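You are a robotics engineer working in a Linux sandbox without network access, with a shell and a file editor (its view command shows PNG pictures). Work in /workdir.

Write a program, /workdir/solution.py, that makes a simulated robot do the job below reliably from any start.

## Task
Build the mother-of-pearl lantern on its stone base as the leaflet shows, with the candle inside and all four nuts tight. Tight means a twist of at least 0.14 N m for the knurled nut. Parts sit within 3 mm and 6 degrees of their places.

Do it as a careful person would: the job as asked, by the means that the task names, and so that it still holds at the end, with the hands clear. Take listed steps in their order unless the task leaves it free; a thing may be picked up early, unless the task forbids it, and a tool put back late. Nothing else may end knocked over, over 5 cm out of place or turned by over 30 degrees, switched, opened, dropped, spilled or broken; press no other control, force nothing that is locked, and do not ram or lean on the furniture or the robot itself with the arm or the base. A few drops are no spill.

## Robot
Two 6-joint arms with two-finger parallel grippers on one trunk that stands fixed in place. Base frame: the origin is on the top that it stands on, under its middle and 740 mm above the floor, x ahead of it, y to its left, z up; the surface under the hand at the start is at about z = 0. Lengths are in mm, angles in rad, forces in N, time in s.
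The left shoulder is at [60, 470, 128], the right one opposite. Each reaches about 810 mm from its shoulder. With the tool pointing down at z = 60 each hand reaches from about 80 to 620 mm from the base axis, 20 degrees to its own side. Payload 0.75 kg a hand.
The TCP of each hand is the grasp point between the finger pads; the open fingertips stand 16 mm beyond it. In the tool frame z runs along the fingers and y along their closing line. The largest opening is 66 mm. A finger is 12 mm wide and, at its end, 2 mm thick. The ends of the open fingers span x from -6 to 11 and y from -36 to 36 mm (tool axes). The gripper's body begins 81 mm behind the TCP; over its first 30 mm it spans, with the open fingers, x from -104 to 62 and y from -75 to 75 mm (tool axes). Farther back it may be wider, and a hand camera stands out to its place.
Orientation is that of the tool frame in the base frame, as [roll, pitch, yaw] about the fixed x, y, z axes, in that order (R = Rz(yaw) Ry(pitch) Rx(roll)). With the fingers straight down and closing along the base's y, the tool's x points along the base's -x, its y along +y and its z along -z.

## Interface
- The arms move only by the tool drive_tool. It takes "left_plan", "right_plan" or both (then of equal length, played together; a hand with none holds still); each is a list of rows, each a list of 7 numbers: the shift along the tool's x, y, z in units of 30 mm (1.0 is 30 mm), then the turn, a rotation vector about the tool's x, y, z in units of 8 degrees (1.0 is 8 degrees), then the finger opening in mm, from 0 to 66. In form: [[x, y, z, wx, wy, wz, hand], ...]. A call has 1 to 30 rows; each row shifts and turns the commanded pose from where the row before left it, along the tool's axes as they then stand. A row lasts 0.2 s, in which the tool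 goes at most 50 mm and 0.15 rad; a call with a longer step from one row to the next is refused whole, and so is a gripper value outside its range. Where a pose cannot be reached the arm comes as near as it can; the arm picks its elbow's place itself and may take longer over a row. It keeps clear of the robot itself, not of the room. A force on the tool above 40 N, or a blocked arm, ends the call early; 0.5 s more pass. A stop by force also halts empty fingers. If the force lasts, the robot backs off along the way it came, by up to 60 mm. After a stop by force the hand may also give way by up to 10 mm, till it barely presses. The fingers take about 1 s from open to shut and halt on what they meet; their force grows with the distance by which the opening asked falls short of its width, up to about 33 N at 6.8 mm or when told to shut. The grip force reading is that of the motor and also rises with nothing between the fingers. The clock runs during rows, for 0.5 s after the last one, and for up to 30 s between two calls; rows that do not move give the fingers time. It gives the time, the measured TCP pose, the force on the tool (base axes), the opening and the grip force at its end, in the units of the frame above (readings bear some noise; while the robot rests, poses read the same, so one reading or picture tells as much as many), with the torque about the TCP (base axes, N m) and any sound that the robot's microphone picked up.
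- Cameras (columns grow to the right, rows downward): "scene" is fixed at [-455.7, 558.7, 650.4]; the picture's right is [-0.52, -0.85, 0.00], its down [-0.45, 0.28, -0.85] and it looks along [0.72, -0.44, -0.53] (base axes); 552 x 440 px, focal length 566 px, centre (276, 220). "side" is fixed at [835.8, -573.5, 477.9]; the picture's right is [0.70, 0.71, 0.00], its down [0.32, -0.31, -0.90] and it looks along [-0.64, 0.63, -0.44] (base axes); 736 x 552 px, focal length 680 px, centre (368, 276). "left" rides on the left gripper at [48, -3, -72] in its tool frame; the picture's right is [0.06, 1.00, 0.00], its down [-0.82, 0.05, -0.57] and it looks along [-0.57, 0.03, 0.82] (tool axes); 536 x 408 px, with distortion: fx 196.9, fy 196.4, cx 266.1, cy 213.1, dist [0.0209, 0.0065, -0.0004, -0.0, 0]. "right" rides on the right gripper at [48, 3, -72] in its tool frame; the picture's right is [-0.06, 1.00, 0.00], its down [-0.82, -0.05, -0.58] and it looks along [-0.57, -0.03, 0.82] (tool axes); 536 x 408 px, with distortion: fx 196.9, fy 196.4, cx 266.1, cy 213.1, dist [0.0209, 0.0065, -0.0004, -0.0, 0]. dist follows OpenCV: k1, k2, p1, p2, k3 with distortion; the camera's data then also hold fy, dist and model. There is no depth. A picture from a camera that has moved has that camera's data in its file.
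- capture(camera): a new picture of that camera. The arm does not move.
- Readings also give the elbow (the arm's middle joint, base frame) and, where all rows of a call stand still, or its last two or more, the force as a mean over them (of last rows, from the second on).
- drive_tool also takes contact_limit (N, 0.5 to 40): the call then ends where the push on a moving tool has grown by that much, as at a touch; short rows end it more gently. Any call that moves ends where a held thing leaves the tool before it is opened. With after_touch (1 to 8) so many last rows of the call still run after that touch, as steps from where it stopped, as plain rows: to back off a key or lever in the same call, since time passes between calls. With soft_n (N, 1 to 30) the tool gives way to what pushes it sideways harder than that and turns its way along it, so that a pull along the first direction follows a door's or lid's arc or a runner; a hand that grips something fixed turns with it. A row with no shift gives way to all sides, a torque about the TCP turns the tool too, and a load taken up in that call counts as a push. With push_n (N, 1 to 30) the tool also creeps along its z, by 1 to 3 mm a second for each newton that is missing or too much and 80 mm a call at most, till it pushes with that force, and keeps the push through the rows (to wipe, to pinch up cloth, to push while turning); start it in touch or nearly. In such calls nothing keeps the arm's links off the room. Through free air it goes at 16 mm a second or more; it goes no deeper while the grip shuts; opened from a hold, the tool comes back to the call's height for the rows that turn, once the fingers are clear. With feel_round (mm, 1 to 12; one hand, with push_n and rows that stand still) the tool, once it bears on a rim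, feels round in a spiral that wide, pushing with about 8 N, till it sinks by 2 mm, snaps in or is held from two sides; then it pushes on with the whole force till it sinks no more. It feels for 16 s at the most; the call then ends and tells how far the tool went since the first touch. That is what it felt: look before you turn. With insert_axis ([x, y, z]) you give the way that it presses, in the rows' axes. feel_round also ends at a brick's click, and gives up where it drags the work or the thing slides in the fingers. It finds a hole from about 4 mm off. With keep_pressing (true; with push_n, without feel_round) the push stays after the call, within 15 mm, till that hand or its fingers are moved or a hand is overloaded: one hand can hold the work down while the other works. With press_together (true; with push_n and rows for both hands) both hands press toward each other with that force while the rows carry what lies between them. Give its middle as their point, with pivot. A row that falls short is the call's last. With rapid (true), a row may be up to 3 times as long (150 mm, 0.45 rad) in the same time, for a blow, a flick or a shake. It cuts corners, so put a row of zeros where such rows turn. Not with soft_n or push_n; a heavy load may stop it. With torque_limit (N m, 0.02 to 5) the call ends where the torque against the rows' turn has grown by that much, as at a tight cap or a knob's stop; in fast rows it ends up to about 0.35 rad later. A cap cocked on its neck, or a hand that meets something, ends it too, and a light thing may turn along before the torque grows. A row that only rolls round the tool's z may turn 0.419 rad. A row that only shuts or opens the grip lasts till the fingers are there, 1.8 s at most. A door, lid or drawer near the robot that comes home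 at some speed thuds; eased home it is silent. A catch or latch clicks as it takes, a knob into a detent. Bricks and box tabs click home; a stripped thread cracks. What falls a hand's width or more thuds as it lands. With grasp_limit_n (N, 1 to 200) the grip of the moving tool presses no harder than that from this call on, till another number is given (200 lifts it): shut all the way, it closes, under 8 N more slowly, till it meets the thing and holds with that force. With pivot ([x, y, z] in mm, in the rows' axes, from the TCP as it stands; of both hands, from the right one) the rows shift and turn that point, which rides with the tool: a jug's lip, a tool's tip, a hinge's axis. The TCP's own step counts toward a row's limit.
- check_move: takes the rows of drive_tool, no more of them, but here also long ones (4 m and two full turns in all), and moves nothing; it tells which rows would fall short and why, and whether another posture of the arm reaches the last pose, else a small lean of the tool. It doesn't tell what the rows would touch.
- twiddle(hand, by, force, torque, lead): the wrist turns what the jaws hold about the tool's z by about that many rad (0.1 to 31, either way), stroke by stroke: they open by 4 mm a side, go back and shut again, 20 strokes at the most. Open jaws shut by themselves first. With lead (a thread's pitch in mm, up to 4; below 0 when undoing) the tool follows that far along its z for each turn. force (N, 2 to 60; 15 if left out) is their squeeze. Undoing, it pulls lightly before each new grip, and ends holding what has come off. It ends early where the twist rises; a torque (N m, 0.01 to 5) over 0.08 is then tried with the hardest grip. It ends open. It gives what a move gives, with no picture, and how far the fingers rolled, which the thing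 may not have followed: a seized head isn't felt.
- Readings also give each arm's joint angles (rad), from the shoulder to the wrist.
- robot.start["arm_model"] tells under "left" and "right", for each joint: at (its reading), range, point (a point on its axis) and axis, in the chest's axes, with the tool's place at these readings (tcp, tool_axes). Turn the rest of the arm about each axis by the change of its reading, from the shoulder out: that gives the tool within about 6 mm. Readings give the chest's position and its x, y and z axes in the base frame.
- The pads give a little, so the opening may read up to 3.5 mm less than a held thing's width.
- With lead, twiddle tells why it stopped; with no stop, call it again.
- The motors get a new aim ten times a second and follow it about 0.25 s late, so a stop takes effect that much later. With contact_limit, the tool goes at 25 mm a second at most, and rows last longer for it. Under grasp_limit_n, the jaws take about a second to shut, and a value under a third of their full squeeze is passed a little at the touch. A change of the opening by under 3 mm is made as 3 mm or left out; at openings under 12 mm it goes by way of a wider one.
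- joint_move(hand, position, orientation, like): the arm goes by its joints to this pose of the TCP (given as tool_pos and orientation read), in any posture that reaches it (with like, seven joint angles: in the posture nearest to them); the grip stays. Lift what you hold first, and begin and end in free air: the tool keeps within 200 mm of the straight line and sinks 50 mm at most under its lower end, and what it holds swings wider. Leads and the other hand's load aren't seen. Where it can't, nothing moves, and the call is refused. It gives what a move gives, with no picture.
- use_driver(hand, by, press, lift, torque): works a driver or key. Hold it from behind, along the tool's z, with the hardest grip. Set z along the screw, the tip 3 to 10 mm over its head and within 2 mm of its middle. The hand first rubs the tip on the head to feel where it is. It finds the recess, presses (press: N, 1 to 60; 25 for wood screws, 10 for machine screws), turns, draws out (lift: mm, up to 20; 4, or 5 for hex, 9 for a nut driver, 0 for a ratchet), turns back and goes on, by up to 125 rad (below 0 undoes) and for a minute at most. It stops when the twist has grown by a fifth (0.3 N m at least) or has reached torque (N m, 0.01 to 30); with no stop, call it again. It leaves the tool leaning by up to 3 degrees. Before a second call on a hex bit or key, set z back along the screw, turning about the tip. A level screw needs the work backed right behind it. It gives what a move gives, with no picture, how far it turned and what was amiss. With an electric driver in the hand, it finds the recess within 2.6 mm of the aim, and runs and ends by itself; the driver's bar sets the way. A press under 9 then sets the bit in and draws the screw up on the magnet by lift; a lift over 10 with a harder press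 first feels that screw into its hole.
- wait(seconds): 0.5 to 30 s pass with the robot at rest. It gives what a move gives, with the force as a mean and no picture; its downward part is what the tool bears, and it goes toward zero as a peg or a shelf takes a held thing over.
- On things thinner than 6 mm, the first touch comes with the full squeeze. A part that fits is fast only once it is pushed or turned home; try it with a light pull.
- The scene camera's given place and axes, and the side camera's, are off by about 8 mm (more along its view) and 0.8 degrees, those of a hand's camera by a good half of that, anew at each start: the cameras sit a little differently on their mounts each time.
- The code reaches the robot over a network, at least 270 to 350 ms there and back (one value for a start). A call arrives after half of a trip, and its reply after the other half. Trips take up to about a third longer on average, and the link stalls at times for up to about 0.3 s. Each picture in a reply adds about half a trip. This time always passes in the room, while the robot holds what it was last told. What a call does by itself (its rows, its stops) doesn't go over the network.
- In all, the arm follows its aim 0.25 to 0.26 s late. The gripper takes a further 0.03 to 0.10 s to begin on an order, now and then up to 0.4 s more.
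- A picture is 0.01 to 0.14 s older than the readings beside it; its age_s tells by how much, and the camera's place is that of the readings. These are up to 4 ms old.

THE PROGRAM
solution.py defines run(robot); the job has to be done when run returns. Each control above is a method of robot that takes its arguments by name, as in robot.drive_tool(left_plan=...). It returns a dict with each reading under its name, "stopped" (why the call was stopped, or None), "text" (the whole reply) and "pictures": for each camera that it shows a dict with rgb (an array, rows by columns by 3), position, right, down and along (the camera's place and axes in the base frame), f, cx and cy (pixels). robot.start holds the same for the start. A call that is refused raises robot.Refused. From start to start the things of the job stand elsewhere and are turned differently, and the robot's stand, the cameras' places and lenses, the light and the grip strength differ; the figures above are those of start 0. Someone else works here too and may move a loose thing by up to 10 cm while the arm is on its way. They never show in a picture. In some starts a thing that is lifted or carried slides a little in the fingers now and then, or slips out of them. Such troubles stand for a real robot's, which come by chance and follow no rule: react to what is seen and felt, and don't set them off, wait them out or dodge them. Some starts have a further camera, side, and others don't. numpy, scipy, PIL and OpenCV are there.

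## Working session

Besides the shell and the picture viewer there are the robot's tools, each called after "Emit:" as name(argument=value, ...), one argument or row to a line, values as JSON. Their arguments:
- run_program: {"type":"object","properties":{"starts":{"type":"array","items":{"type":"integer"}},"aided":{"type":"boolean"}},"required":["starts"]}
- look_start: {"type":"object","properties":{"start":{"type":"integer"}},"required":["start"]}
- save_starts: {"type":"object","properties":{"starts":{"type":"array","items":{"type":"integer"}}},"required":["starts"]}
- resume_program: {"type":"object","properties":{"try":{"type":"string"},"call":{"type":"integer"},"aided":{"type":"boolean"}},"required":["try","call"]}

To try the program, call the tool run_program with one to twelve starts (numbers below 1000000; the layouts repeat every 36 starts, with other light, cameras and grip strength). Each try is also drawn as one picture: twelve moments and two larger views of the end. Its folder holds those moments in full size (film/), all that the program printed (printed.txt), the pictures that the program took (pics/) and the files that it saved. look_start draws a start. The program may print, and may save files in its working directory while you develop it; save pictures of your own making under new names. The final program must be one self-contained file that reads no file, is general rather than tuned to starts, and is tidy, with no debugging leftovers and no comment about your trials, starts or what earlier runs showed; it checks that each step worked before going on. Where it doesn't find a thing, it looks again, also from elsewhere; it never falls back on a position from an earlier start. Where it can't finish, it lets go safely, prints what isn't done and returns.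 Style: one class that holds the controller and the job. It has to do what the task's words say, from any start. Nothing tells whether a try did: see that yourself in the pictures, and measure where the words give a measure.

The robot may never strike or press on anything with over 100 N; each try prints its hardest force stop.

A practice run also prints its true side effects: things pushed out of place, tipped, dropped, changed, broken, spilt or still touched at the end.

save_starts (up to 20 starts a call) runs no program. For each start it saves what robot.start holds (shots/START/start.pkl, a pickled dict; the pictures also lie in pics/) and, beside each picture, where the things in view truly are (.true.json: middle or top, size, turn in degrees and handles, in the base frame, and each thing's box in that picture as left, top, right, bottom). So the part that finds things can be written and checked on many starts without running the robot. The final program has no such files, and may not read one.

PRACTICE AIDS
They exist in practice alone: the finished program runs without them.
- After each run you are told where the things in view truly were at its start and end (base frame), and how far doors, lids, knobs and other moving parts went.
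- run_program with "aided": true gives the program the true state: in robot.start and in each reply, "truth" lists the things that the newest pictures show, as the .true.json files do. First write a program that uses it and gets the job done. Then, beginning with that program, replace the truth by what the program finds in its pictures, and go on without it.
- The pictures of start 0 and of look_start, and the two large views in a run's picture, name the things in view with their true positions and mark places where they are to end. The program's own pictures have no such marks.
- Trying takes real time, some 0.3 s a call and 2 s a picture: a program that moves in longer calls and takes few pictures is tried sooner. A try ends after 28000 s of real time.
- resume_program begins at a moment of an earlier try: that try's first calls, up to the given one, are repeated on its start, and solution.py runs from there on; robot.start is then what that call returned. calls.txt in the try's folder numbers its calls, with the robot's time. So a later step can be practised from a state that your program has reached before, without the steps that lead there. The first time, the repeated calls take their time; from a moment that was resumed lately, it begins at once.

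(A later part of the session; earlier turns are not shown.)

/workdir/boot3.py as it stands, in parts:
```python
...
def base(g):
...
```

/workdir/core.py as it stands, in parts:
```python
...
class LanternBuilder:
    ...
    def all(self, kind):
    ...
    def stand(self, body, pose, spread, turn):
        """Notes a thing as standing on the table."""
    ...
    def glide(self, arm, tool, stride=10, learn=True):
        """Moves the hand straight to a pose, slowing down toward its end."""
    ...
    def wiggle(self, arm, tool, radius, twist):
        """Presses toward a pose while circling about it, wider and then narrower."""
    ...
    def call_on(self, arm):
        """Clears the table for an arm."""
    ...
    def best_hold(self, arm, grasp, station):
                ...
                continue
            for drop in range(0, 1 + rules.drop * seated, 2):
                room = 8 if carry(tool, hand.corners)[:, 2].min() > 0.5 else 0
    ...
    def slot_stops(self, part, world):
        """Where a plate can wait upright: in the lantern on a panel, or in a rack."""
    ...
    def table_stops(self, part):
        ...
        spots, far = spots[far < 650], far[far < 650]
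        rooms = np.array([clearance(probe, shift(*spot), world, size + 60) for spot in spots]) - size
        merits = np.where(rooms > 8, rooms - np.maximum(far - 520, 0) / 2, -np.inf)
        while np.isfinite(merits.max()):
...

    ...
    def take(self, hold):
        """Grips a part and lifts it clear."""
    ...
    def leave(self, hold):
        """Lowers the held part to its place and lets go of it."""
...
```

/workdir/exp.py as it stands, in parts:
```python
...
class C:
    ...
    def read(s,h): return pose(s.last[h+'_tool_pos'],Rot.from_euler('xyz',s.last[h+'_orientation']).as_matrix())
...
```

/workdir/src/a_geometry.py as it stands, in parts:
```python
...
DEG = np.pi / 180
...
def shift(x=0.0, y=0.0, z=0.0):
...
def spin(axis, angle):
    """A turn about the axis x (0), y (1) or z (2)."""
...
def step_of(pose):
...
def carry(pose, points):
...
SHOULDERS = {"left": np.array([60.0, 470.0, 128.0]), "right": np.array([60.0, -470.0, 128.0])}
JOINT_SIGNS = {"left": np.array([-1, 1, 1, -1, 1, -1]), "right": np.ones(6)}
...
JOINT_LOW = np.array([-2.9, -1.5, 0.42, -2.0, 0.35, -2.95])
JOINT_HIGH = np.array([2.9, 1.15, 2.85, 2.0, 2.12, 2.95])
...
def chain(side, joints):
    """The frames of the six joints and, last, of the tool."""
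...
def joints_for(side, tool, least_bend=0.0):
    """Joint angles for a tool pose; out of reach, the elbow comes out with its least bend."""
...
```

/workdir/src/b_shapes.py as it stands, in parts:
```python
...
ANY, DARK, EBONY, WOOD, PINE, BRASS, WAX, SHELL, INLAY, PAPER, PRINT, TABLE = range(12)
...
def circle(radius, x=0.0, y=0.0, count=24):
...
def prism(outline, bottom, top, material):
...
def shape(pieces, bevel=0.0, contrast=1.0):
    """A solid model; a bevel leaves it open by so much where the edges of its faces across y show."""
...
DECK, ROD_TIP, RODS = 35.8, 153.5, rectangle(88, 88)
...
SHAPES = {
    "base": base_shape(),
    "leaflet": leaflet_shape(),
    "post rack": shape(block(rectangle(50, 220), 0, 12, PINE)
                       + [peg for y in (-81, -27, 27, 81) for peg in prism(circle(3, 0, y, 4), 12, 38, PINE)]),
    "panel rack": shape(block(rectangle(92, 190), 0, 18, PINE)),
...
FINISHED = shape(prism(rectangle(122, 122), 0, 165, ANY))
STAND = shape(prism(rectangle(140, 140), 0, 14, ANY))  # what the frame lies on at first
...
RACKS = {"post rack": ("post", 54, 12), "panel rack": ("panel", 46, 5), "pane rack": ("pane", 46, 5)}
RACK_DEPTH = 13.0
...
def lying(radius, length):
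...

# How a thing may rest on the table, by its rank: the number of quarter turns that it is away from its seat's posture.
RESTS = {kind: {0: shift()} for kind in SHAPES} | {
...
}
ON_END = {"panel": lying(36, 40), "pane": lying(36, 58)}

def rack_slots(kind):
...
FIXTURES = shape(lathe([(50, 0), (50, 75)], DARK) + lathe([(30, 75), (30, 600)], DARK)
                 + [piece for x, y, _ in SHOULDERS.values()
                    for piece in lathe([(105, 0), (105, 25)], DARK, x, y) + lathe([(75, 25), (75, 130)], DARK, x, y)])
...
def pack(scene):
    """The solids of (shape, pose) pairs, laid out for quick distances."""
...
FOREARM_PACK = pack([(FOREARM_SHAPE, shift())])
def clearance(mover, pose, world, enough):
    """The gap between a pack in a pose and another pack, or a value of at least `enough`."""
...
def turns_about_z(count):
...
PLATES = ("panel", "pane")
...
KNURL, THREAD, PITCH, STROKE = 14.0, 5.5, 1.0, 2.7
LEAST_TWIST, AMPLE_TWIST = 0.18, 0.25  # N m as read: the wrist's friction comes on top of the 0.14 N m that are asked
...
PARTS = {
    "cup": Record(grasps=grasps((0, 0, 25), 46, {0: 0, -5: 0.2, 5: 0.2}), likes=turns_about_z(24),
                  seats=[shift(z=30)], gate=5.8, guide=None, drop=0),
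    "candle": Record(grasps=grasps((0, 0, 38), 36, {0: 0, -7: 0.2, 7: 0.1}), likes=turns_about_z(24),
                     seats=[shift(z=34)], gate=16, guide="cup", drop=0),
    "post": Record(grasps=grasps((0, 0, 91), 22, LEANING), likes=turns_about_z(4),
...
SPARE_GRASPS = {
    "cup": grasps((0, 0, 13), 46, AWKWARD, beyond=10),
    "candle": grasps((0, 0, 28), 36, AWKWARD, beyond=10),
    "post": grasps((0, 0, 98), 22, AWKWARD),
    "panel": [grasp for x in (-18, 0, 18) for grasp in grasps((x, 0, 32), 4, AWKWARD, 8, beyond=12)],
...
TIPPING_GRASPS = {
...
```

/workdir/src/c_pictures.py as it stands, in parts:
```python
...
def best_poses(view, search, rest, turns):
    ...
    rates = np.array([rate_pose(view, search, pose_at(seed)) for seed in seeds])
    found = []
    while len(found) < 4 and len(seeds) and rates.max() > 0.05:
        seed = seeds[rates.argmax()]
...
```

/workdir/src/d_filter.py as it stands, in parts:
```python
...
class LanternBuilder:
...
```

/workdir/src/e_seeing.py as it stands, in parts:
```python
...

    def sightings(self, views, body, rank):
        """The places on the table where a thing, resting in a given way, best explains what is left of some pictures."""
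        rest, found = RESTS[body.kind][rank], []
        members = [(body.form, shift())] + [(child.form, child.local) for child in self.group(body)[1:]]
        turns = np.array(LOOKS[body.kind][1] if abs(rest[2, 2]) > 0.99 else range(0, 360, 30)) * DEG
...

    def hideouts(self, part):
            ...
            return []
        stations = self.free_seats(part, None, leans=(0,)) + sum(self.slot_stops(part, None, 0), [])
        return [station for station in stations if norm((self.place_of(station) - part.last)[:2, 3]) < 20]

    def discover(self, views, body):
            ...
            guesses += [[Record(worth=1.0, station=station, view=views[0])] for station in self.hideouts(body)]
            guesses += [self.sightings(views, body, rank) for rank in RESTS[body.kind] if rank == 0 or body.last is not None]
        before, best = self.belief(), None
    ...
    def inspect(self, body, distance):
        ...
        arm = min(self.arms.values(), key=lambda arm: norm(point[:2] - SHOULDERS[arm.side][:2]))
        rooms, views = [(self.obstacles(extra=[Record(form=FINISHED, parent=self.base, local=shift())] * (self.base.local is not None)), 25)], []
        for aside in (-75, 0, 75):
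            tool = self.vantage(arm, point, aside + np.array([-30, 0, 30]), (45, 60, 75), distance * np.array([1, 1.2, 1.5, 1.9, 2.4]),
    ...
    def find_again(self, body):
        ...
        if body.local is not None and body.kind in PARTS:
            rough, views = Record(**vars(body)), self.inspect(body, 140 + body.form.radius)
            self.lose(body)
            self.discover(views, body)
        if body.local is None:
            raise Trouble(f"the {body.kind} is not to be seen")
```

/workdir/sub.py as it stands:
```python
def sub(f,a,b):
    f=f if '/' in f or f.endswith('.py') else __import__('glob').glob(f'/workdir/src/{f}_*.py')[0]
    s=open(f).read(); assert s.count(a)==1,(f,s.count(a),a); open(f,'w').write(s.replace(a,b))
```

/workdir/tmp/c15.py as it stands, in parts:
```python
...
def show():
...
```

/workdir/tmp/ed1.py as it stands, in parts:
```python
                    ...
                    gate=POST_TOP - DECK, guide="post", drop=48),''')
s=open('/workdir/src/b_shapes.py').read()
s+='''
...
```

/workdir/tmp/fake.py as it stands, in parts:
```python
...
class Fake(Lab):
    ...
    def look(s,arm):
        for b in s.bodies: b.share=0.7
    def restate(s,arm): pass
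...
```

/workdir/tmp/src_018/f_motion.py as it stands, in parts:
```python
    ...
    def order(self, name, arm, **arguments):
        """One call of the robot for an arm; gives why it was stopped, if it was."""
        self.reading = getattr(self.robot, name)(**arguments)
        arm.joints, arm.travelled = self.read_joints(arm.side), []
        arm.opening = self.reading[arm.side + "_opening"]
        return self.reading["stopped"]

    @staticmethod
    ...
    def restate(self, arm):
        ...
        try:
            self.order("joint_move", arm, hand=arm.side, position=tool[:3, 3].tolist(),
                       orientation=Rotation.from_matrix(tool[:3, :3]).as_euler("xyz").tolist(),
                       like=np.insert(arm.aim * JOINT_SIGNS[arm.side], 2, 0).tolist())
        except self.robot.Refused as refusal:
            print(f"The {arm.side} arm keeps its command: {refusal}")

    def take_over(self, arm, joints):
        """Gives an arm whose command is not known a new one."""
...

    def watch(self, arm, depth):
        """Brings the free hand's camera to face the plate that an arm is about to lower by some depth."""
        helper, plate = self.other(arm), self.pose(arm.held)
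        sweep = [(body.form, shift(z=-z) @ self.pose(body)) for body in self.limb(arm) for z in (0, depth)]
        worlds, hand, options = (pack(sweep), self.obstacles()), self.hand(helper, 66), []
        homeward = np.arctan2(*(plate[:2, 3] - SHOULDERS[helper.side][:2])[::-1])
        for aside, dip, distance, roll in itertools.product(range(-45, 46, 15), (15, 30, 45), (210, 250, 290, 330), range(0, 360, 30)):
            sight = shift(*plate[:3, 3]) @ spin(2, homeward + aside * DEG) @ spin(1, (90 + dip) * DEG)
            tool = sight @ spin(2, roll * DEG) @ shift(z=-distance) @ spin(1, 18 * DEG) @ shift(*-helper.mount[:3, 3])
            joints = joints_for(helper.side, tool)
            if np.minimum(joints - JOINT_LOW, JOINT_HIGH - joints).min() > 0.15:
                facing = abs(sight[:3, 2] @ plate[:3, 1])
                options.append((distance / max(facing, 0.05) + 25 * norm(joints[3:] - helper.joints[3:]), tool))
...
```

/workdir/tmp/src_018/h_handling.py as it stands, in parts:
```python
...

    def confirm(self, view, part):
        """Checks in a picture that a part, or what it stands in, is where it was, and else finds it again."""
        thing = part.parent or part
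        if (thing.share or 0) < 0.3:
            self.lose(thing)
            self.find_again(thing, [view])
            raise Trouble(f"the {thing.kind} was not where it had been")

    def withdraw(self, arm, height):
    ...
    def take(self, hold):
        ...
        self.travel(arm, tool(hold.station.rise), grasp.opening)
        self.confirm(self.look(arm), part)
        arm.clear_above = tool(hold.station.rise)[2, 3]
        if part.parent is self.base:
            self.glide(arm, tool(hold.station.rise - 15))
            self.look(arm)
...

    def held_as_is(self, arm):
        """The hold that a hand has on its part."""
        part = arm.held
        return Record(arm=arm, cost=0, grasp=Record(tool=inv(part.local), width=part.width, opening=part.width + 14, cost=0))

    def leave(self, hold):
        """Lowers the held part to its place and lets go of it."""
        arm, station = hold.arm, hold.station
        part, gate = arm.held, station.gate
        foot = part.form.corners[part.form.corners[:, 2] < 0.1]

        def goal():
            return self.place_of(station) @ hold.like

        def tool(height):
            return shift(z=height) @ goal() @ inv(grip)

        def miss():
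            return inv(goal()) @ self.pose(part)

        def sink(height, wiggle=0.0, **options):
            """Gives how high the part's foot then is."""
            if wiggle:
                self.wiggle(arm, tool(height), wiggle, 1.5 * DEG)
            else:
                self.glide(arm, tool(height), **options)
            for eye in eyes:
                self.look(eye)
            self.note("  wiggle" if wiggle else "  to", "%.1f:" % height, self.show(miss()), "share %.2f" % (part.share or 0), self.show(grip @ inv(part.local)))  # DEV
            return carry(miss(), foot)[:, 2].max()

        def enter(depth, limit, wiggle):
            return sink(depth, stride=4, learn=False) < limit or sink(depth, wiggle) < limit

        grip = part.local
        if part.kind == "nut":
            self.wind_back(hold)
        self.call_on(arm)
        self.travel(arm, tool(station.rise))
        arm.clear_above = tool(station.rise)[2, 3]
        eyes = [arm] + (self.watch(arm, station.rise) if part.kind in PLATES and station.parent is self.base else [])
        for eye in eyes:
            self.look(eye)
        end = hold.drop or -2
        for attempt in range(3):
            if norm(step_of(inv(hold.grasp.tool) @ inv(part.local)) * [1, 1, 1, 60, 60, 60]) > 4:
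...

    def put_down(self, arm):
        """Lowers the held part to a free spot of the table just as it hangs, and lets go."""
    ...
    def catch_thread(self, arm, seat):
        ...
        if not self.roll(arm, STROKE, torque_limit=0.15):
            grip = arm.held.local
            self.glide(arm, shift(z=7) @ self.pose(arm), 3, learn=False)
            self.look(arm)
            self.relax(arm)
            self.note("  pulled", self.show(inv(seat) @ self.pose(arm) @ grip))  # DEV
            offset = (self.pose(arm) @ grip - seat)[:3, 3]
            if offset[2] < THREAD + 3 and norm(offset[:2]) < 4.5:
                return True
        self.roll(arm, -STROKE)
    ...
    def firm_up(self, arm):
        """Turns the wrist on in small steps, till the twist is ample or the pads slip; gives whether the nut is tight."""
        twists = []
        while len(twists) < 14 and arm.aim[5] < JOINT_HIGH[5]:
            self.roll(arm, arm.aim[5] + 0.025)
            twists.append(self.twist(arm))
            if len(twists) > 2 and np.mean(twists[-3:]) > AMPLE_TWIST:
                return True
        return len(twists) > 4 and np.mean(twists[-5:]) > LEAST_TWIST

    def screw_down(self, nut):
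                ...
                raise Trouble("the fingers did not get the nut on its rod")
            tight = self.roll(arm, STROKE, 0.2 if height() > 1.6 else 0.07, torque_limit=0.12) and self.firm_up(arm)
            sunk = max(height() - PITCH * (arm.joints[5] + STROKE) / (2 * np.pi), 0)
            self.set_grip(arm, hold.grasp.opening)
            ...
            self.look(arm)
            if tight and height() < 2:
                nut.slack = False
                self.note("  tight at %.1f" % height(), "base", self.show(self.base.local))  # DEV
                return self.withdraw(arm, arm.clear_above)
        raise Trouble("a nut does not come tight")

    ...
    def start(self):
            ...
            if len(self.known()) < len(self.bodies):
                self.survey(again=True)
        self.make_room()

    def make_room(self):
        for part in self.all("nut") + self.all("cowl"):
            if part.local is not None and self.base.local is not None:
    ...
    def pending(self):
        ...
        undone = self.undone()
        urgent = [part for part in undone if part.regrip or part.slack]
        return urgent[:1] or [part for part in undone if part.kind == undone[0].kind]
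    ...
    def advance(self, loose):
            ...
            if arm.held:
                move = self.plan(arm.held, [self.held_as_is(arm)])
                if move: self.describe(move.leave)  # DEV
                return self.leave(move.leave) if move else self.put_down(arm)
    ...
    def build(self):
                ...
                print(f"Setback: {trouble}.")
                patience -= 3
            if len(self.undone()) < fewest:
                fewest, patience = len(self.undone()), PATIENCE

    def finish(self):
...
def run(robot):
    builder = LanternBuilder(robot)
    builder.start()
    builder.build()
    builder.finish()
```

```bash
cd /workdir && cat > tmp/ed2.py <<'E'
import sys; sys.path.insert(0,'/workdir')
from sub import sub
s=open('/workdir/src/b_shapes.py').read()
a=s.index('# How a thing may rest'); b=s.index('ON_END =')
s=s[:a]+'''# The ways in which a thing may rest on the table, each with its rank: how many quarter turns it is from upright.
RESTS = {kind: [(0, shift())] for kind in SHAPES} | {
    "frame": [(0, shift(z=14)), (0, shift())],
    "nut": [(0, shift()), (1, lying(11, 21.6)), (2, shift(z=21.6) @ spin(1, np.pi))],
    "cup": [(0, shift()), (1, lying(23, 20))],
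    "candle": [(0, shift()), (1, lying(18, 40))],
    "post": [(0, shift()), (1, lying(11, 104))],
    "panel": [(2, shift(0, 20, 2) @ spin(0, np.pi / 2))],
    "pane": [(2, shift(0, 29, 2) @ spin(0, np.pi / 2))],
}
'''+s[b:]
open('/workdir/src/b_shapes.py','w').write(s)
sub('e','''    def sightings(self, views, body, rank):''','''    def sightings(self, views, body, rank, rest):''')
sub('e','''        rest, found = RESTS[body.kind][rank], []
        members =''','''        found = []
        members =''')
sub('e','''            guesses += [self.sightings(views, body, rank) for rank in RESTS[body.kind] if rank == 0 or body.last is not None]''',
'''            guesses += [self.sightings(views, body, *rest) for rest in RESTS[body.kind][:1 if body.last is None else None]]''')
sub('e','''        rooms, views = [(self.obstacles(extra=[Record(form=FINISHED, parent=self.base, local=shift())] * (self.base.local is not None)), 25)], []
''','''        rooms, views = [(self.obstacles(), 25)], []
''')
sub('e','''            rough, views = Record(**vars(body)), self.inspect(body, 140 + body.form.radius)
            self.lose(body)
            self.discover(views, body)
''','''            last, views = body.last, self.inspect(body, 130 + body.form.radius)
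            if views:
                self.lose(body)
                self.discover(views, body)
                body.last = last
''')
sub('e','''sum(self.slot_stops(part, None, 0), [])''','''self.free_slots(part, None)''')
# ---- motion
s=open('/workdir/src/f_motion.py').read()
a=s.index('    def watch(')
s=s[:a]+'''    def watch(self, arm, depth):
        """Brings the free hand's camera to face the plate that an arm is about to lower by some depth."""
        helper, plate = self.other(arm), self.pose(arm.held)
        sweep = pack([(body.form, shift(z=-z) @ self.pose(body)) for body in self.limb(arm) for z in (0, depth)])
        tool = self.vantage(helper, plate[:3, 3], range(-45, 46, 15), (15, 30, 45), (210, 250, 290, 330),
                            lambda away, sight: away / max(abs(sight @ plate[:3, 1]), 0.05), [(sweep, 45), (self.obstacles(), 25)])
        if tool is None:
            return []
        helper.parked = False
        self.travel(helper, tool, 66)
        return [helper]
'''
open('/workdir/src/f_motion.py','w').write(s)
sub('f','''        self.reading = getattr(self.robot, name)(**arguments)
        arm.joints''','''        try:
            self.reading = getattr(self.robot, name)(**arguments)
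        except self.robot.Refused as refusal:
            return f"refused, {refusal}"
        arm.joints''')
sub('f','''        try:
            self.order("joint_move", arm, hand=arm.side, position=tool[:3, 3].tolist(),
                       orientation=Rotation.from_matrix(tool[:3, :3]).as_euler("xyz").tolist(),
                       like=np.insert(arm.aim * JOINT_SIGNS[arm.side], 2, 0).tolist())
        except self.robot.Refused as refusal:
            print(f"The {arm.side} arm keeps its command: {refusal}")
''','''        stopped = self.order("joint_move", arm, hand=arm.side, position=tool[:3, 3].tolist(),
                             orientation=Rotation.from_matrix(tool[:3, :3]).as_euler("xyz").tolist(),
                             like=np.insert(arm.aim * JOINT_SIGNS[arm.side], 2, 0).tolist())
        if stopped:
            print(f"The {arm.side} arm did not take a new command: {stopped}")
''')
E
python tmp/ed2.py
cat > src/g_planning.py <<'E'

    # ---- planning

    @staticmethod
    def station(part, parent, local, world, gate=0.0, seat=None, rank=0, lean=shift(), cost=0.0):
        """A place where a hand may take a part or leave it; the opening that leads there lies `gate` above it."""
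        return Record(part=part, parent=parent, local=local, world=world, gate=gate, rise=max(gate + 14, 40 * (seat is None)),
                      seat=seat, rank=rank, lean=lean, cost=cost, holds={})

    def place_of(self, station):
        """The pose of a station, in line with the parts that guide a part into it."""
        guides = self.all(PARTS[station.part.kind].guide) if station.parent is self.base else []
        slips = [guide.local[:2, 3] - PARTS[guide.kind].seats[guide.seat][:2, 3] for guide in guides
                 if guide.seat is not None and norm(guide.local[:2, 3] - station.local[:2, 3]) < 50]
        return self.pose(station.parent) @ shift(*np.mean(slips or [(0, 0)], 0)) @ station.local

    def is_free(self, parent, local, part):
        point = carry(self.pose(parent) @ local, part.form.centre)
        return all(norm(carry(self.pose(body), body.form.centre) - point) > 20 for body in self.known()
                   if body is not part and (body.kind == part.kind or body.kind in PLATES))

    def best_hold(self, arm, grasp, station):
        """The cheapest way for a grasp to serve a station, among the part's equal turns, or None."""
        rules, options, seated = PARTS[station.part.kind], [], station.seat is not None
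        if seated and station.part.kind == "nut" and (grasp.tool[2, 2] > -0.995 or norm(grasp.tool[:2, 3]) > 3.5):
            return None
        place = self.place_of(station)
        for like in np.array(rules.likes) @ station.lean:
            tool = place @ like @ grasp.tool
            if tool[2, 2] < -0.45 + 0.1 * grasp.give and abs(tool[2, 1]) < 0.2:
                joints = np.array([self.joints_to(arm, shift(z=z) @ tool) for z in (0, station.rise)])
                spare = np.minimum(joints - JOINT_LOW, JOINT_HIGH - joints).min(0)
                if spare.min() > -0.06 * grasp.give:
                    strain = np.maximum(1 - spare / [0.2, 0.2, 0.3, 0.3, 0.2, 0.3], 0) ** 2 @ [1, 1, 2, 1, 1, 1]
                    options.append((strain + 0.3 * joints[0, 3] ** 2 + 0.12 * joints[0, 5] ** 2, like, tool))
        best, hand = None, options and self.hand(arm, grasp.width + 10 if seated else grasp.opening)
        least = 1 - 2 * grasp.give
        drops = range(0, 1 + (station.parent is self.base) * int(rules.drop + DECK - station.local[2, 3]), 2) or [0]
        for cost, like, tool in sorted(options, key=lambda option: option[0]):
            if best and cost >= best.cost:
                break
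            forearm = chain(arm.side, joints_for(arm.side, tool))[3]
            if carry(tool, hand.corners)[:, 2].min() < least - 0.5 or (
                    tool[2, 2] > -0.9 and clearance(FOREARM_PACK, forearm, station.world, 15) < 15):
                continue
            for drop in drops if rules.drop else [0]:
                room = 8
                for z in np.arange(drop, station.rise + 12, 12):
                    room = clearance(hand, shift(z=z) @ tool, station.world, room) if room > least else room
                total = station.cost + cost + (8 - room) ** 2 / 16 + drop / 6
                if room > least and (not best or total < best.cost):
                    best = Record(arm=arm, grasp=grasp, station=station, like=like, drop=drop, cost=total)
                if room >= 8 or (best and total - (8 - room) ** 2 / 16 > best.cost):
                    break
        return best

    def hold_at(self, station, arm, grasp):
        if (arm.side, id(grasp)) not in station.holds:
            station.holds[arm.side, id(grasp)] = self.best_hold(arm, grasp, station)
        return station.holds[arm.side, id(grasp)]

    def holds_at(self, station, awkward=False):
        kind = station.part.kind
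        choice = TIPPING_GRASPS[kind] if station.rank else PARTS[kind].grasps + SPARE_GRASPS[kind] * awkward
        holds = (self.hold_at(station, arm, grasp) for arm in self.arms.values() for grasp in choice)
        return [hold for hold in holds if hold]

    def takes_of(self, parts, awkward=False):
        """The holds that take any of some parts; awkward ones use spare grasps, and may tip the part as they close."""
        takes = []
        for part in parts:
            world = self.obstacles(part)
            for tip in (0, -1, 1) if awkward and not part.rank else (0,):
                lean = shift(z=12) @ spin(0, tip * (4 if part.parent else 9) * DEG) @ shift(z=-12)
                takes += self.holds_at(self.station(part, None, self.pose(part), world, part.gate, None, part.rank, lean,
                                                    1.5 * abs(tip)), awkward)
        return takes

    def cheapest_move(self, takes, stations):
        """Of some holds that take a part, the cheapest that can also leave it at one of some stations.

        After setbacks chance has a say, so that the same move is not tried over and over.
        """
        pairs = ((take, self.hold_at(station, take.arm, take.grasp)) for take in takes for station in stations)
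        moves = [Record(take=take, leave=leave, cost=6 + take.grasp.cost + take.cost + leave.cost
                        + self.rng.uniform(0, max(self.setbacks - 1, 0))) for take, leave in pairs if leave]
        return min(moves, key=lambda move: move.cost, default=None)

    def free_seats(self, part, world, leans=(0, 2, 4, 6, 8)):
        """The seats that are open to a part; a nut may lean a little for a far rod."""
        rules = PARTS[part.kind]
        return [self.station(part, self.base, local, world, rules.gate, seat, 0, spin(1, -lean * DEG), lean / 3)
                for seat, local in enumerate(rules.seats) if self.is_free(self.base, local, part)
                for lean in (leans if part.kind == "nut" else (0,))]

    def free_slots(self, part, world, rank=0):
        """Where a plate or a post can wait: in a rack, and an upright plate also on a panel in the lantern."""
        rules, racks = PARTS["pane"], [rack for rack in self.known() if rack.kind in RACKS]
        places = [(self.base, rules.seats[panel.seat], rules.gate) for panel in self.all("panel")
                  if panel.seat is not None and part.kind in PLATES and not rank]
        places += [(rack, slot @ ON_END[part.kind] if rank else slot, RACK_DEPTH) for rack in racks for slot in rack_slots(rack.kind)
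                   if part.kind in (("post",) if rack.kind == "post rack" else PLATES)]
        return [self.station(part, parent, local, world, gate, rank=rank) for parent, local, gate in places
                if self.is_free(parent, local, part)]

    def crowded(self, part):
        """The obstacles as they will be once the lantern stands."""
        return self.obstacles(part, [Record(form=FINISHED, parent=self.base, local=shift())])

    def table_stops(self, part, rest, rank):
        """Places on the bare table that both hands reach, the handiest first, each with the part's turns."""
        world = self.crowded(part)
        taken = pack([(STAND, pose) for pose in self.stands] + [(FIXTURES, shift())])
        probe = pack([(shape(prism(circle(4, count=4), 1, 60, ANY)), shift())])
        size = norm(carry(rest, part.form.corners)[:, :2], axis=1).max()
        spots = np.mgrid[60:470:20, -260:261:20].reshape(2, -1).T
        far = np.max([norm(spots - shoulder[:2], axis=1) for shoulder in SHOULDERS.values()], 0)
        spots, far = spots[far < 650], far[far < 650]
        rooms = np.array([clearance(probe, shift(*spot), world, min(size + 60, clearance(probe, shift(*spot), taken, 200) + 5))
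                          for spot in spots]) - size
        merits = np.where(rooms > 8, rooms - np.maximum(far - 520, 0) / 2, -np.inf)
        while np.isfinite(merits.max()):
            spot = spots[merits.argmax()]
            merits[norm(spots - spot, axis=1) < 35] = -np.inf
            yield [self.station(part, None, shift(*spot) @ turn @ rest, world, rank=rank)
                   for turn in turns_about_z(12)[:12 if rank else max(12 // len(PARTS[part.kind].likes), 1)]]

    def stops(self, part, world, rank):
        """Batches of places where a part can wait in a posture of some rank."""
        rest = dict(RESTS[part.kind]).get(rank)
        if rest is None:
            return [[slot] for slot in self.free_slots(part, world, rank)]
        return list(itertools.islice(self.table_stops(part, rest, rank), 8 if rank else 26))

    def plan(self, part, takes):
        """The first move of the cheapest way from some holds to a free seat, by way of stops if need be."""
        world = self.obstacles(part)
        goals = self.free_seats(part, world)
        best = None if part.regrip else self.cheapest_move(takes, goals)
        for rank in range(part.rank + 1):
            batches = [] if best and best.cost < 13 else self.stops(part, world, rank)
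            for count, stops in enumerate(batches):
                if best and count > (12 if part.kind in PLATES else 2 if rank else 5):
                    break
                for stop in stops:
                    first = self.cheapest_move(takes, [stop])
                    onward = first and self.cheapest_move(self.holds_at(stop), goals)
                    if onward and (not best or first.cost + onward.cost < best.cost):
                        best = Record(take=first.take, leave=first.leave, cost=first.cost + onward.cost)
            if best:
                break
            goals = sum(batches[:8], [])
        return best

    def next_take(self, loose):
        """The move that brings one of some loose parts on. A seated pane may move on to a seat that no loose one gets to."""
        loose = [part for part in loose if part.parent is self.base] or loose
        stranded = [part for part in loose if not self.takes_of([part])]
        movable = [pane for pane in self.all("pane") if pane.kind == loose[0].kind and pane.seat is not None and pane.handled < 2]
        for parts, awkward in ((stranded, True), (loose, False), (loose, True), (movable, False)):
            move = parts and self.plan(loose[0] if parts is movable else parts[0], self.takes_of(parts, awkward))
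            if move:
                return move
        return None

    def next_leave(self, arm):
        """Where the held part can go with the grasp as it truly is; a little less room and reach will do for that."""
        part = arm.held
        hold = Record(arm=arm, cost=0, grasp=Record(tool=inv(part.local), width=part.width, opening=part.width + 14, cost=0, give=1))
        return self.plan(part, [hold]) or self.cheapest_move([hold], sum(self.stops(part, self.obstacles(part), part.rank), []))
E
```

```text
(no output)
```

```bash
cd /workdir && cat > tmp/ed3.py <<'E'
import sys; sys.path.insert(0,'/workdir')
from sub import sub
sub('g','''        drops = range(0, 1 + (station.parent is self.base) * int(rules.drop + DECK - station.local[2, 3]), 2) or [0]
''','')
sub('g','for drop in drops if rules.drop else [0]:','for drop in range(0, 1 + rules.drop * seated, 2):')
sub('g','''                total = station.cost + cost + (8 - room) ** 2 / 16 + drop / 6
                if room > least and (not best or total < best.cost):
                    best = Record(arm=arm, grasp=grasp, station=station, like=like, drop=drop, cost=total)
                if room >= 8 or (best and total - (8 - room) ** 2 / 16 > best.cost):
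                    break
''','''                roomy = station.cost + cost + drop / 6
                total = roomy + (8 - room) ** 2 / 16
                if room > least and (not best or total < best.cost):
                    best = Record(arm=arm, grasp=grasp, station=station, like=like, drop=drop, cost=total)
                if best and best.cost <= roomy:
                    break
''')
sub('g','''    def crowded(self, part):
        """The obstacles as they will be once the lantern stands."""
        return self.obstacles(part, [Record(form=FINISHED, parent=self.base, local=shift())])
''','''    def crowded(self, part):
        """The obstacles as they will be once the lantern stands and the frame has left its stand."""
        return self.obstacles(part, [Record(kind="lantern", form=FINISHED, parent=self.base, local=shift()), *self.stands])
''')
sub('g','''        taken = pack([(STAND, pose) for pose in self.stands] + [(FIXTURES, shift())])
''','')
sub('g','''        rooms = np.array([clearance(probe, shift(*spot), world, min(size + 60, clearance(probe, shift(*spot), taken, 200) + 5))
                          for spot in spots]) - size
''','''        rooms = np.array([clearance(probe, shift(*spot), world, size + 60) for spot in spots]) - size
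''')
# ---- handling
sub('h','''        """Checks in a picture that a part, or what it stands in, is where it was, and else finds it again."""
        thing = part.parent or part
        if (thing.share or 0) < 0.3:
            self.lose(thing)
            self.find_again(thing, [view])
            raise Trouble(f"the {thing.kind} was not where it had been")
''','''        """Checks by the last picture that a part, or what it stands in, is where it was."""
        thing = part.parent or part
        if max(thing.share or 0, part.share or 0) < (0.6 if part.kind == "nut" and not part.rank else 0.3):
            self.lose(part if thing is self.base else thing)
            raise Trouble(f"the {thing.kind} is not where it was")
''')
sub('h','def confirm(self, view, part):','def confirm(self, part):')
sub('h','''        self.confirm(self.look(arm), part)
''','''        self.look(arm)
        self.note("confirm", part.share, (part.parent or part).share)  # DEV
        self.confirm(part)
''')
sub('h','''    def held_as_is(self, arm):
        """The hold that a hand has on its part."""
        part = arm.held
        return Record(arm=arm, cost=0, grasp=Record(tool=inv(part.local), width=part.width, opening=part.width + 14, cost=0))

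''','')
s=open('/workdir/src/h_handling.py').read()
a=s.index('    def leave('); b=s.index('    def put_down(')
s=s[:a]+'''    def leave(self, hold):
        """Brings the held part to its place and lets go of it."""
        arm, station, part = hold.arm, hold.station, hold.arm.held
        if part.kind == "nut" and station.seat is not None:
            self.wind_back(hold)
        above = shift(z=station.rise) @ self.place_of(station) @ hold.like @ inv(part.local)
        self.call_on(arm)
        self.travel(arm, above)
        arm.clear_above = above[2, 3]
        eyes = [arm] + (self.watch(arm, station.rise) if part.kind in PLATES and station.parent is self.base else [])
        for eye in eyes:
            self.look(eye)
        self.lower(hold, eyes)
        arm.held, part.regrip = None, False
        self.set_grip(arm, min(part.width + (10 if station.gate else 30), 66))
        self.note_at(part, station, self.place_of(station) @ hold.like, 1.5 + hold.drop / 3)
        self.withdraw(arm, arm.clear_above)
        shares = []
        for eye in eyes:
            self.look(eye)
            shares.append(part.share or 0)
            self.note("left", self.show(inv(self.place_of(station) @ hold.like) @ self.pose(part)), "share %.2f" % (part.share or 0))  # DEV
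        height = (self.pose(part) - self.place_of(station))[2, 3]
        if max(shares) < 0.28:
            self.lose(part)
            raise Trouble(f"the {part.kind} is not where it was left")
        if height > 3 and not part.slack:
            part.seat = None
            raise Trouble(f"the {part.kind} is stuck {height:.0f} mm above its place")
        if height < 0 and station.parent:
            part.local = shift(z=-height) @ part.local

    def lower(self, hold, eyes):
        """Lines the held part up over its place and lowers it, wiggling it through the opening where it catches."""
        arm, station = hold.arm, hold.station
        part, gate, grip = arm.held, station.gate, arm.held.local

        def goal():
            return self.place_of(station) @ hold.like

        def miss():
            """How far each corner of the part's foot is from its place."""
            corners = carry(goal(), part.form.corners)
            foot = corners[:, 2] < corners[:, 2].min() + 0.5
            return (carry(self.pose(part), part.form.corners) - corners)[foot]

        def sink(height, wiggle=0.0, **options):
            """Gives how high the part's foot then is."""
            tool = shift(z=height) @ goal() @ inv(grip)
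            if wiggle:
                self.wiggle(arm, tool, wiggle, 1.5 * DEG)
            else:
                self.glide(arm, tool, **options)
            for eye in eyes:
                self.look(eye)
            self.note("  wiggle" if wiggle else "  to", "%.1f:" % height, self.show(inv(goal()) @ self.pose(part)), "share %.2f" % (part.share or 0), self.show(grip @ inv(part.local)))  # DEV
            return miss()[:, 2].max()

        def enter(depth, limit, wiggle):
            return sink(depth, stride=4, learn=False) < limit or sink(depth, wiggle) < limit

        end = hold.drop or -2
        for attempt in range(3):
            if norm(step_of(inv(hold.grasp.tool) @ inv(part.local)) * [1, 1, 1, 60, 60, 60]) > 4 + 4 * (part.kind == "pane"):
                raise Trouble(f"the {part.kind} has slid in the fingers")
            for _ in range(3):
                grip = part.local
                sink(gate + 5)
                if norm(miss()[:, :2].mean(0)) < 1.2 or not gate:
                    break
            if not gate:
                sink(-1.5, stride=3, learn=False)
                return
            if part.kind == "nut":
                enter(gate - 4.5, gate - 0.7, 1.5 + attempt / 2)
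                if self.catch_thread(arm, goal()):
                    return
            else:
                steps = [(depth, depth + slack, wiggle) for depth, slack, wiggle in ((gate - 5, 3, 2.5 + attempt), (gate - 17, 5, 2))
                         if depth > end + 4]
                last = 12 if part.kind in PLATES and len(steps) > 1 else 6 if part.kind in PLATES else 4
                if all(enter(*step) for step in steps + [(end, end + last, 1.5 if steps else 2.5 + attempt)]):
                    return
            sink(gate + 8)
        part.regrip = True
        raise Trouble(f"the {part.kind} does not go in")

'''+s[b:]
open('/workdir/src/h_handling.py','w').write(s)
sub('h','''            grip = arm.held.local
            self.glide(arm, shift(z=7) @ self.pose(arm), 3, learn=False)
            self.look(arm)
''','''            grip = arm.held.local
            try:
                self.glide(arm, shift(z=7) @ self.pose(arm), 3, learn=False)
            except Trouble:
                if not arm.held:
                    raise
            self.look(arm)
''')
sub('h','norm(offset[:2]) < 4.5','norm(offset[:2]) < 7')
sub('h','''        """Turns the wrist on in small steps, till the twist is ample or the pads slip; gives whether the nut is tight."""
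        twists = []
        while len(twists) < 14 and arm.aim[5] < JOINT_HIGH[5]:
            self.roll(arm, arm.aim[5] + 0.025)
            twists.append(self.twist(arm))
            if len(twists) > 2 and np.mean(twists[-3:]) > AMPLE_TWIST:
                return True
        return len(twists) > 4 and np.mean(twists[-5:]) > LEAST_TWIST
''','''        """Turns the wrist on in small steps, till the twist is ample or the pads have slipped; gives the highest twist."""
        twists, highest = [], 0.0
        while len(twists) < 14 and arm.aim[5] < JOINT_HIGH[5] and highest < AMPLE_TWIST:
            self.roll(arm, arm.aim[5] + 0.025)
            twists.append(self.twist(arm))
            highest = max(highest, sum(twists[-4:]) / 4)
        return highest
''')
sub('h','''        self.look(arm)
        for _ in range(12):
            for _ in range(4):''','''        self.look(arm)
        wanted = LEAST_TWIST + 0.04
        for _ in range(14):
            for _ in range(4):''')
sub('h','''            tight = self.roll(arm, STROKE, 0.2 if height() > 1.6 else 0.07, torque_limit=0.12) and self.firm_up(arm)
''','''            twist = self.roll(arm, STROKE, 0.2 if height() > 1.6 else 0.07, torque_limit=0.12) and self.firm_up(arm)
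''')
sub('h','''            if tight and height() < 2:
                nut.slack = False
                self.note("  tight at %.1f" % height(), "base", self.show(self.base.local))  # DEV
                return self.withdraw(arm, arm.clear_above)
''','''            if twist > wanted and height() < 2.5:
                nut.slack = False
                self.note("  tight at %.1f, twist %.3f" % (height(), twist), "base", self.show(self.base.local))  # DEV
                return self.withdraw(arm, arm.clear_above)
            if twist > LEAST_TWIST:
                wanted = max(wanted - 0.02, LEAST_TWIST)
''')
sub('h','''                self.survey(again=True)
        self.make_room()
''','''                self.survey(again=True)
        self.stands = [Record(kind="stand", form=STAND, parent=None, local=shift(z=-14) @ frame.local)
                       for frame in self.all("frame") if frame.local is not None]
        self.make_room()
''')
sub('h','''        urgent = [part for part in undone if part.regrip or part.slack]''','''        urgent = [part for part in undone if part.regrip or part.slack or part.rank]''')
sub('h','''                move = self.plan(arm.held, [self.held_as_is(arm)])
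''','''                move = self.next_leave(arm)
''')
sub('h','''                patience -= 3
            if len(self.undone()) < fewest:
                fewest, patience = len(self.undone()), PATIENCE
''','''                patience, self.setbacks = patience - 3, self.setbacks + 1
            if len(self.undone()) < fewest:
                fewest, patience, self.setbacks = len(self.undone()), PATIENCE, 0
''')
sub('h','''    builder.start()
    builder.build()
    builder.finish()
''','''    try:
        builder.start()
        builder.build()
    finally:
        builder.finish()
''')
E
python tmp/ed3.py && python mk.py core && sed -i 's/        for b in s.bodies: b.share=0.7/        for b in s.bodies: b.share=0.7/; s/^        return True$/        return 0.3/' tmp/fake.py && cat > tmp/addlay.py <<'E'
import sys; sys.path[:0]=['/workdir']
from lab import *
lays=pickle.load(open('/workdir/tmp/layouts.pkl','rb')); print(list(lays))
for run in sorted(glob.glob('/workdir/runs/%s_*'%sys.argv[1])):
    d=pickle.load(open(sorted(glob.glob(run+'/ck*.pkl'))[0],'rb'))
    lays[run.split('/')[-1]]={b.name:b.local for b in d['bodies'] if b.parent is None}
pickle.dump(lays,open('/workdir/tmp/layouts.pkl','wb'))
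E
python tmp/addlay.py 018; (timeout 560 python tmp/fake.py 39 49 > tmp/f1.txt 2>&1 &  timeout 560 python tmp/fake.py 58 48 > tmp/f2.txt 2>&1; wait; cat tmp/f1.txt tmp/f2.txt)
```

```text
['009_start1', '009_start10', '009_start12', '009_start15', '009_start18', '009_start2', '009_start23', '009_start29', '009_start3', '009_start5', '009_start7', '009_start9']
018_start39 [ 334. -100.] ok moves 50 rows 3238 39s
   cup 1L0* cup 1R0 candlL0* candlR0 postR24 postR36 postL36 postL12* postR12 panelR24d20 panelR36d26 panelL36d26 panelL36* panelR-6d6 paneR12 paneR12 paneR12 paneR12 frameR-0 nut 4R-0 nut 1R0 nut 2R0 nut 3R0 cowlL0* cowlR0
018_start49 [332.  -2.] ok moves 44 rows 2894 26s
   cup 1L0 candlL0 postL12 postL24 postL24 postL12* postR12 panelL-6d6 panelL0d12 panelL24d20 panelL36d26 paneR12 paneR12 paneR24 paneR36 frameR0 nut 1R0 nut 2R0 nut 3R-0 nut 4R0* nut 4L0 cowlL12
018_start48 [325. 100.] ok moves 46 rows 3083 52s
   cup 1L0 candlL0 postL12 postL12 postL12 postL12 panelL-6d6 panelL-6d6 panelL-6d6 panelL-6d6 paneR24 paneR36 paneL12 paneR12* paneL36 frameR24 nut 3L0 nut 1L0 nut 2R0* nut 2L0 nut 4R0* nut 4L0 cowlL0
018_start58 [332. -52.] ok moves 50 rows 3345 41s
   nut 2R0* nut 4L0* cup 1L5 candlR0 postL12 postL24 postL12* postR12 postL12* postR12 panelL-6d6 panelL12d22 panelL36d26 panelL24* panelR-6d6 paneR12 paneR12 paneR12 paneR12 frameR-0 nut 2R0 nut 4R-0 nut 1R0 nut 3R0 cowlL24
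```

```bash
cd /workdir && ls && wc -l src/* && cat mk.py && cat tmp/fake.py
```

```text
boot.py
boot2.py
boot3.py
carve.py
core.py
dev.py
exp.py
geo0.py
kin0.py
kin1.py
lab.py
lg.sh
lib0.py
mk.py
mkres.py
mv.py
ov.py
pics
runs
shots
show.py
solution.py
src
start0
sub.py
tmp
util.py
vis0.py
  145 src/a_geometry.py
  314 src/b_shapes.py
  211 src/c_pictures.py
  207 src/d_filter.py
  176 src/e_seeing.py
  173 src/f_motion.py
  168 src/g_planning.py
  347 src/h_handling.py
 1741 total
"""mk.py [dev|final] [extra file]: joins src/*.py into solution.py"""
import sys,glob,re
mode=sys.argv[1] if len(sys.argv)>1 else 'dev'
src=''.join(open(f).read() for f in sorted(glob.glob('/workdir/src/[a-z]_*.py')))
if mode=='final':
    src=''.join(l for l in src.splitlines(True) if not l.rstrip().endswith('# DEV'))
    open('/workdir/solution.py','w').write(src)
else:
    open('/workdir/core.py','w').write(src)
    if mode=='dev':
        extra=''.join(open(f).read() for f in sys.argv[2:])
        open('/workdir/solution.py','w').write(src+open('/workdir/dev.py').read()+extra)
import sys; sys.path[:0]=['/workdir']
from lab import *
class Fake(Lab):
    def follow(s,arm,path,opening=None,learn=True):
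        arm.joints=path[-1]; arm.opening=arm.opening if opening is None else opening; s.rows+=len(path)
    def set_grip(s,arm,o): arm.opening=o or s.width; s.reading={arm.side+'_finger_force':0}
    def look(s,arm):
        for b in s.bodies: b.share=0.7
    def restate(s,arm): pass
    def catch_thread(s,arm,seat): arm.joints=np.r_[arm.joints[:5],2.7]; return True
    def roll(s,arm,w,*a,**k): arm.joints=np.r_[arm.joints[:5],w]; return w>0
    def firm_up(s,arm):
        for n in s.all("nut"):
            if n.slack: n.local=PARTS["nut"].seats[n.seat]
        return 0.3
    def take(s,h): s.width=h.grasp.width; super().take(h)
    def note(s,*a):
        if a[0] in('TAKE','LEAVE','TROUBLE'):
            s.moves_+=1
            if a[0]=='TROUBLE': pickle.dump({k:v for k,v in s.__dict__.items() if k!='robot'},open('/workdir/tmp/stuck%s.pkl'%s.key,'wb')); raise SystemError(a[1])
            if s.verbose: print(*a)
            elif a[0]=='LEAVE' and a[1].startswith('nut') and s.key=='x': print(*a)
            elif a[0]=='LEAVE': s.log.append(a[1][:5].strip()+a[2][0].upper()+a[3][5:]+('' if 'seat None' not in a[4] else '*')+('' if a[4].endswith('drop 0') else 'd'+a[4].split()[-1]))
def sim(lay,verbose,key):
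    L=Fake(start_of(0)); L.key=key; L.verbose=verbose; L.rows=L.moves_=0; L.log=[]
    for b in L.bodies:
        if b.name in lay: b.local=lay[b.name]
    for a in L.arms.values(): a.joints=joints_for(a.side,outward_pose(a.side,*PARKED))
    t=time.time()
    try: L.make_room(); L.build(); r='ok'
    except (RuntimeError,SystemError) as e: r=str(e)
    return '%s moves %d rows %d %.0fs\n   '%(r,L.moves_,L.rows,time.time()-t)+' '.join(L.log)
if __name__=='__main__':
    lays=pickle.load(open('/workdir/tmp/layouts.pkl','rb'))
    for k,lay in lays.items():
        if len(sys.argv)==1 or k.split('start')[1] in sys.argv[1:]: print(k,lay['base 1'][:2,3].round(),sim(lay,len(sys.argv)==2,k.split('start')[1]),flush=True)
```

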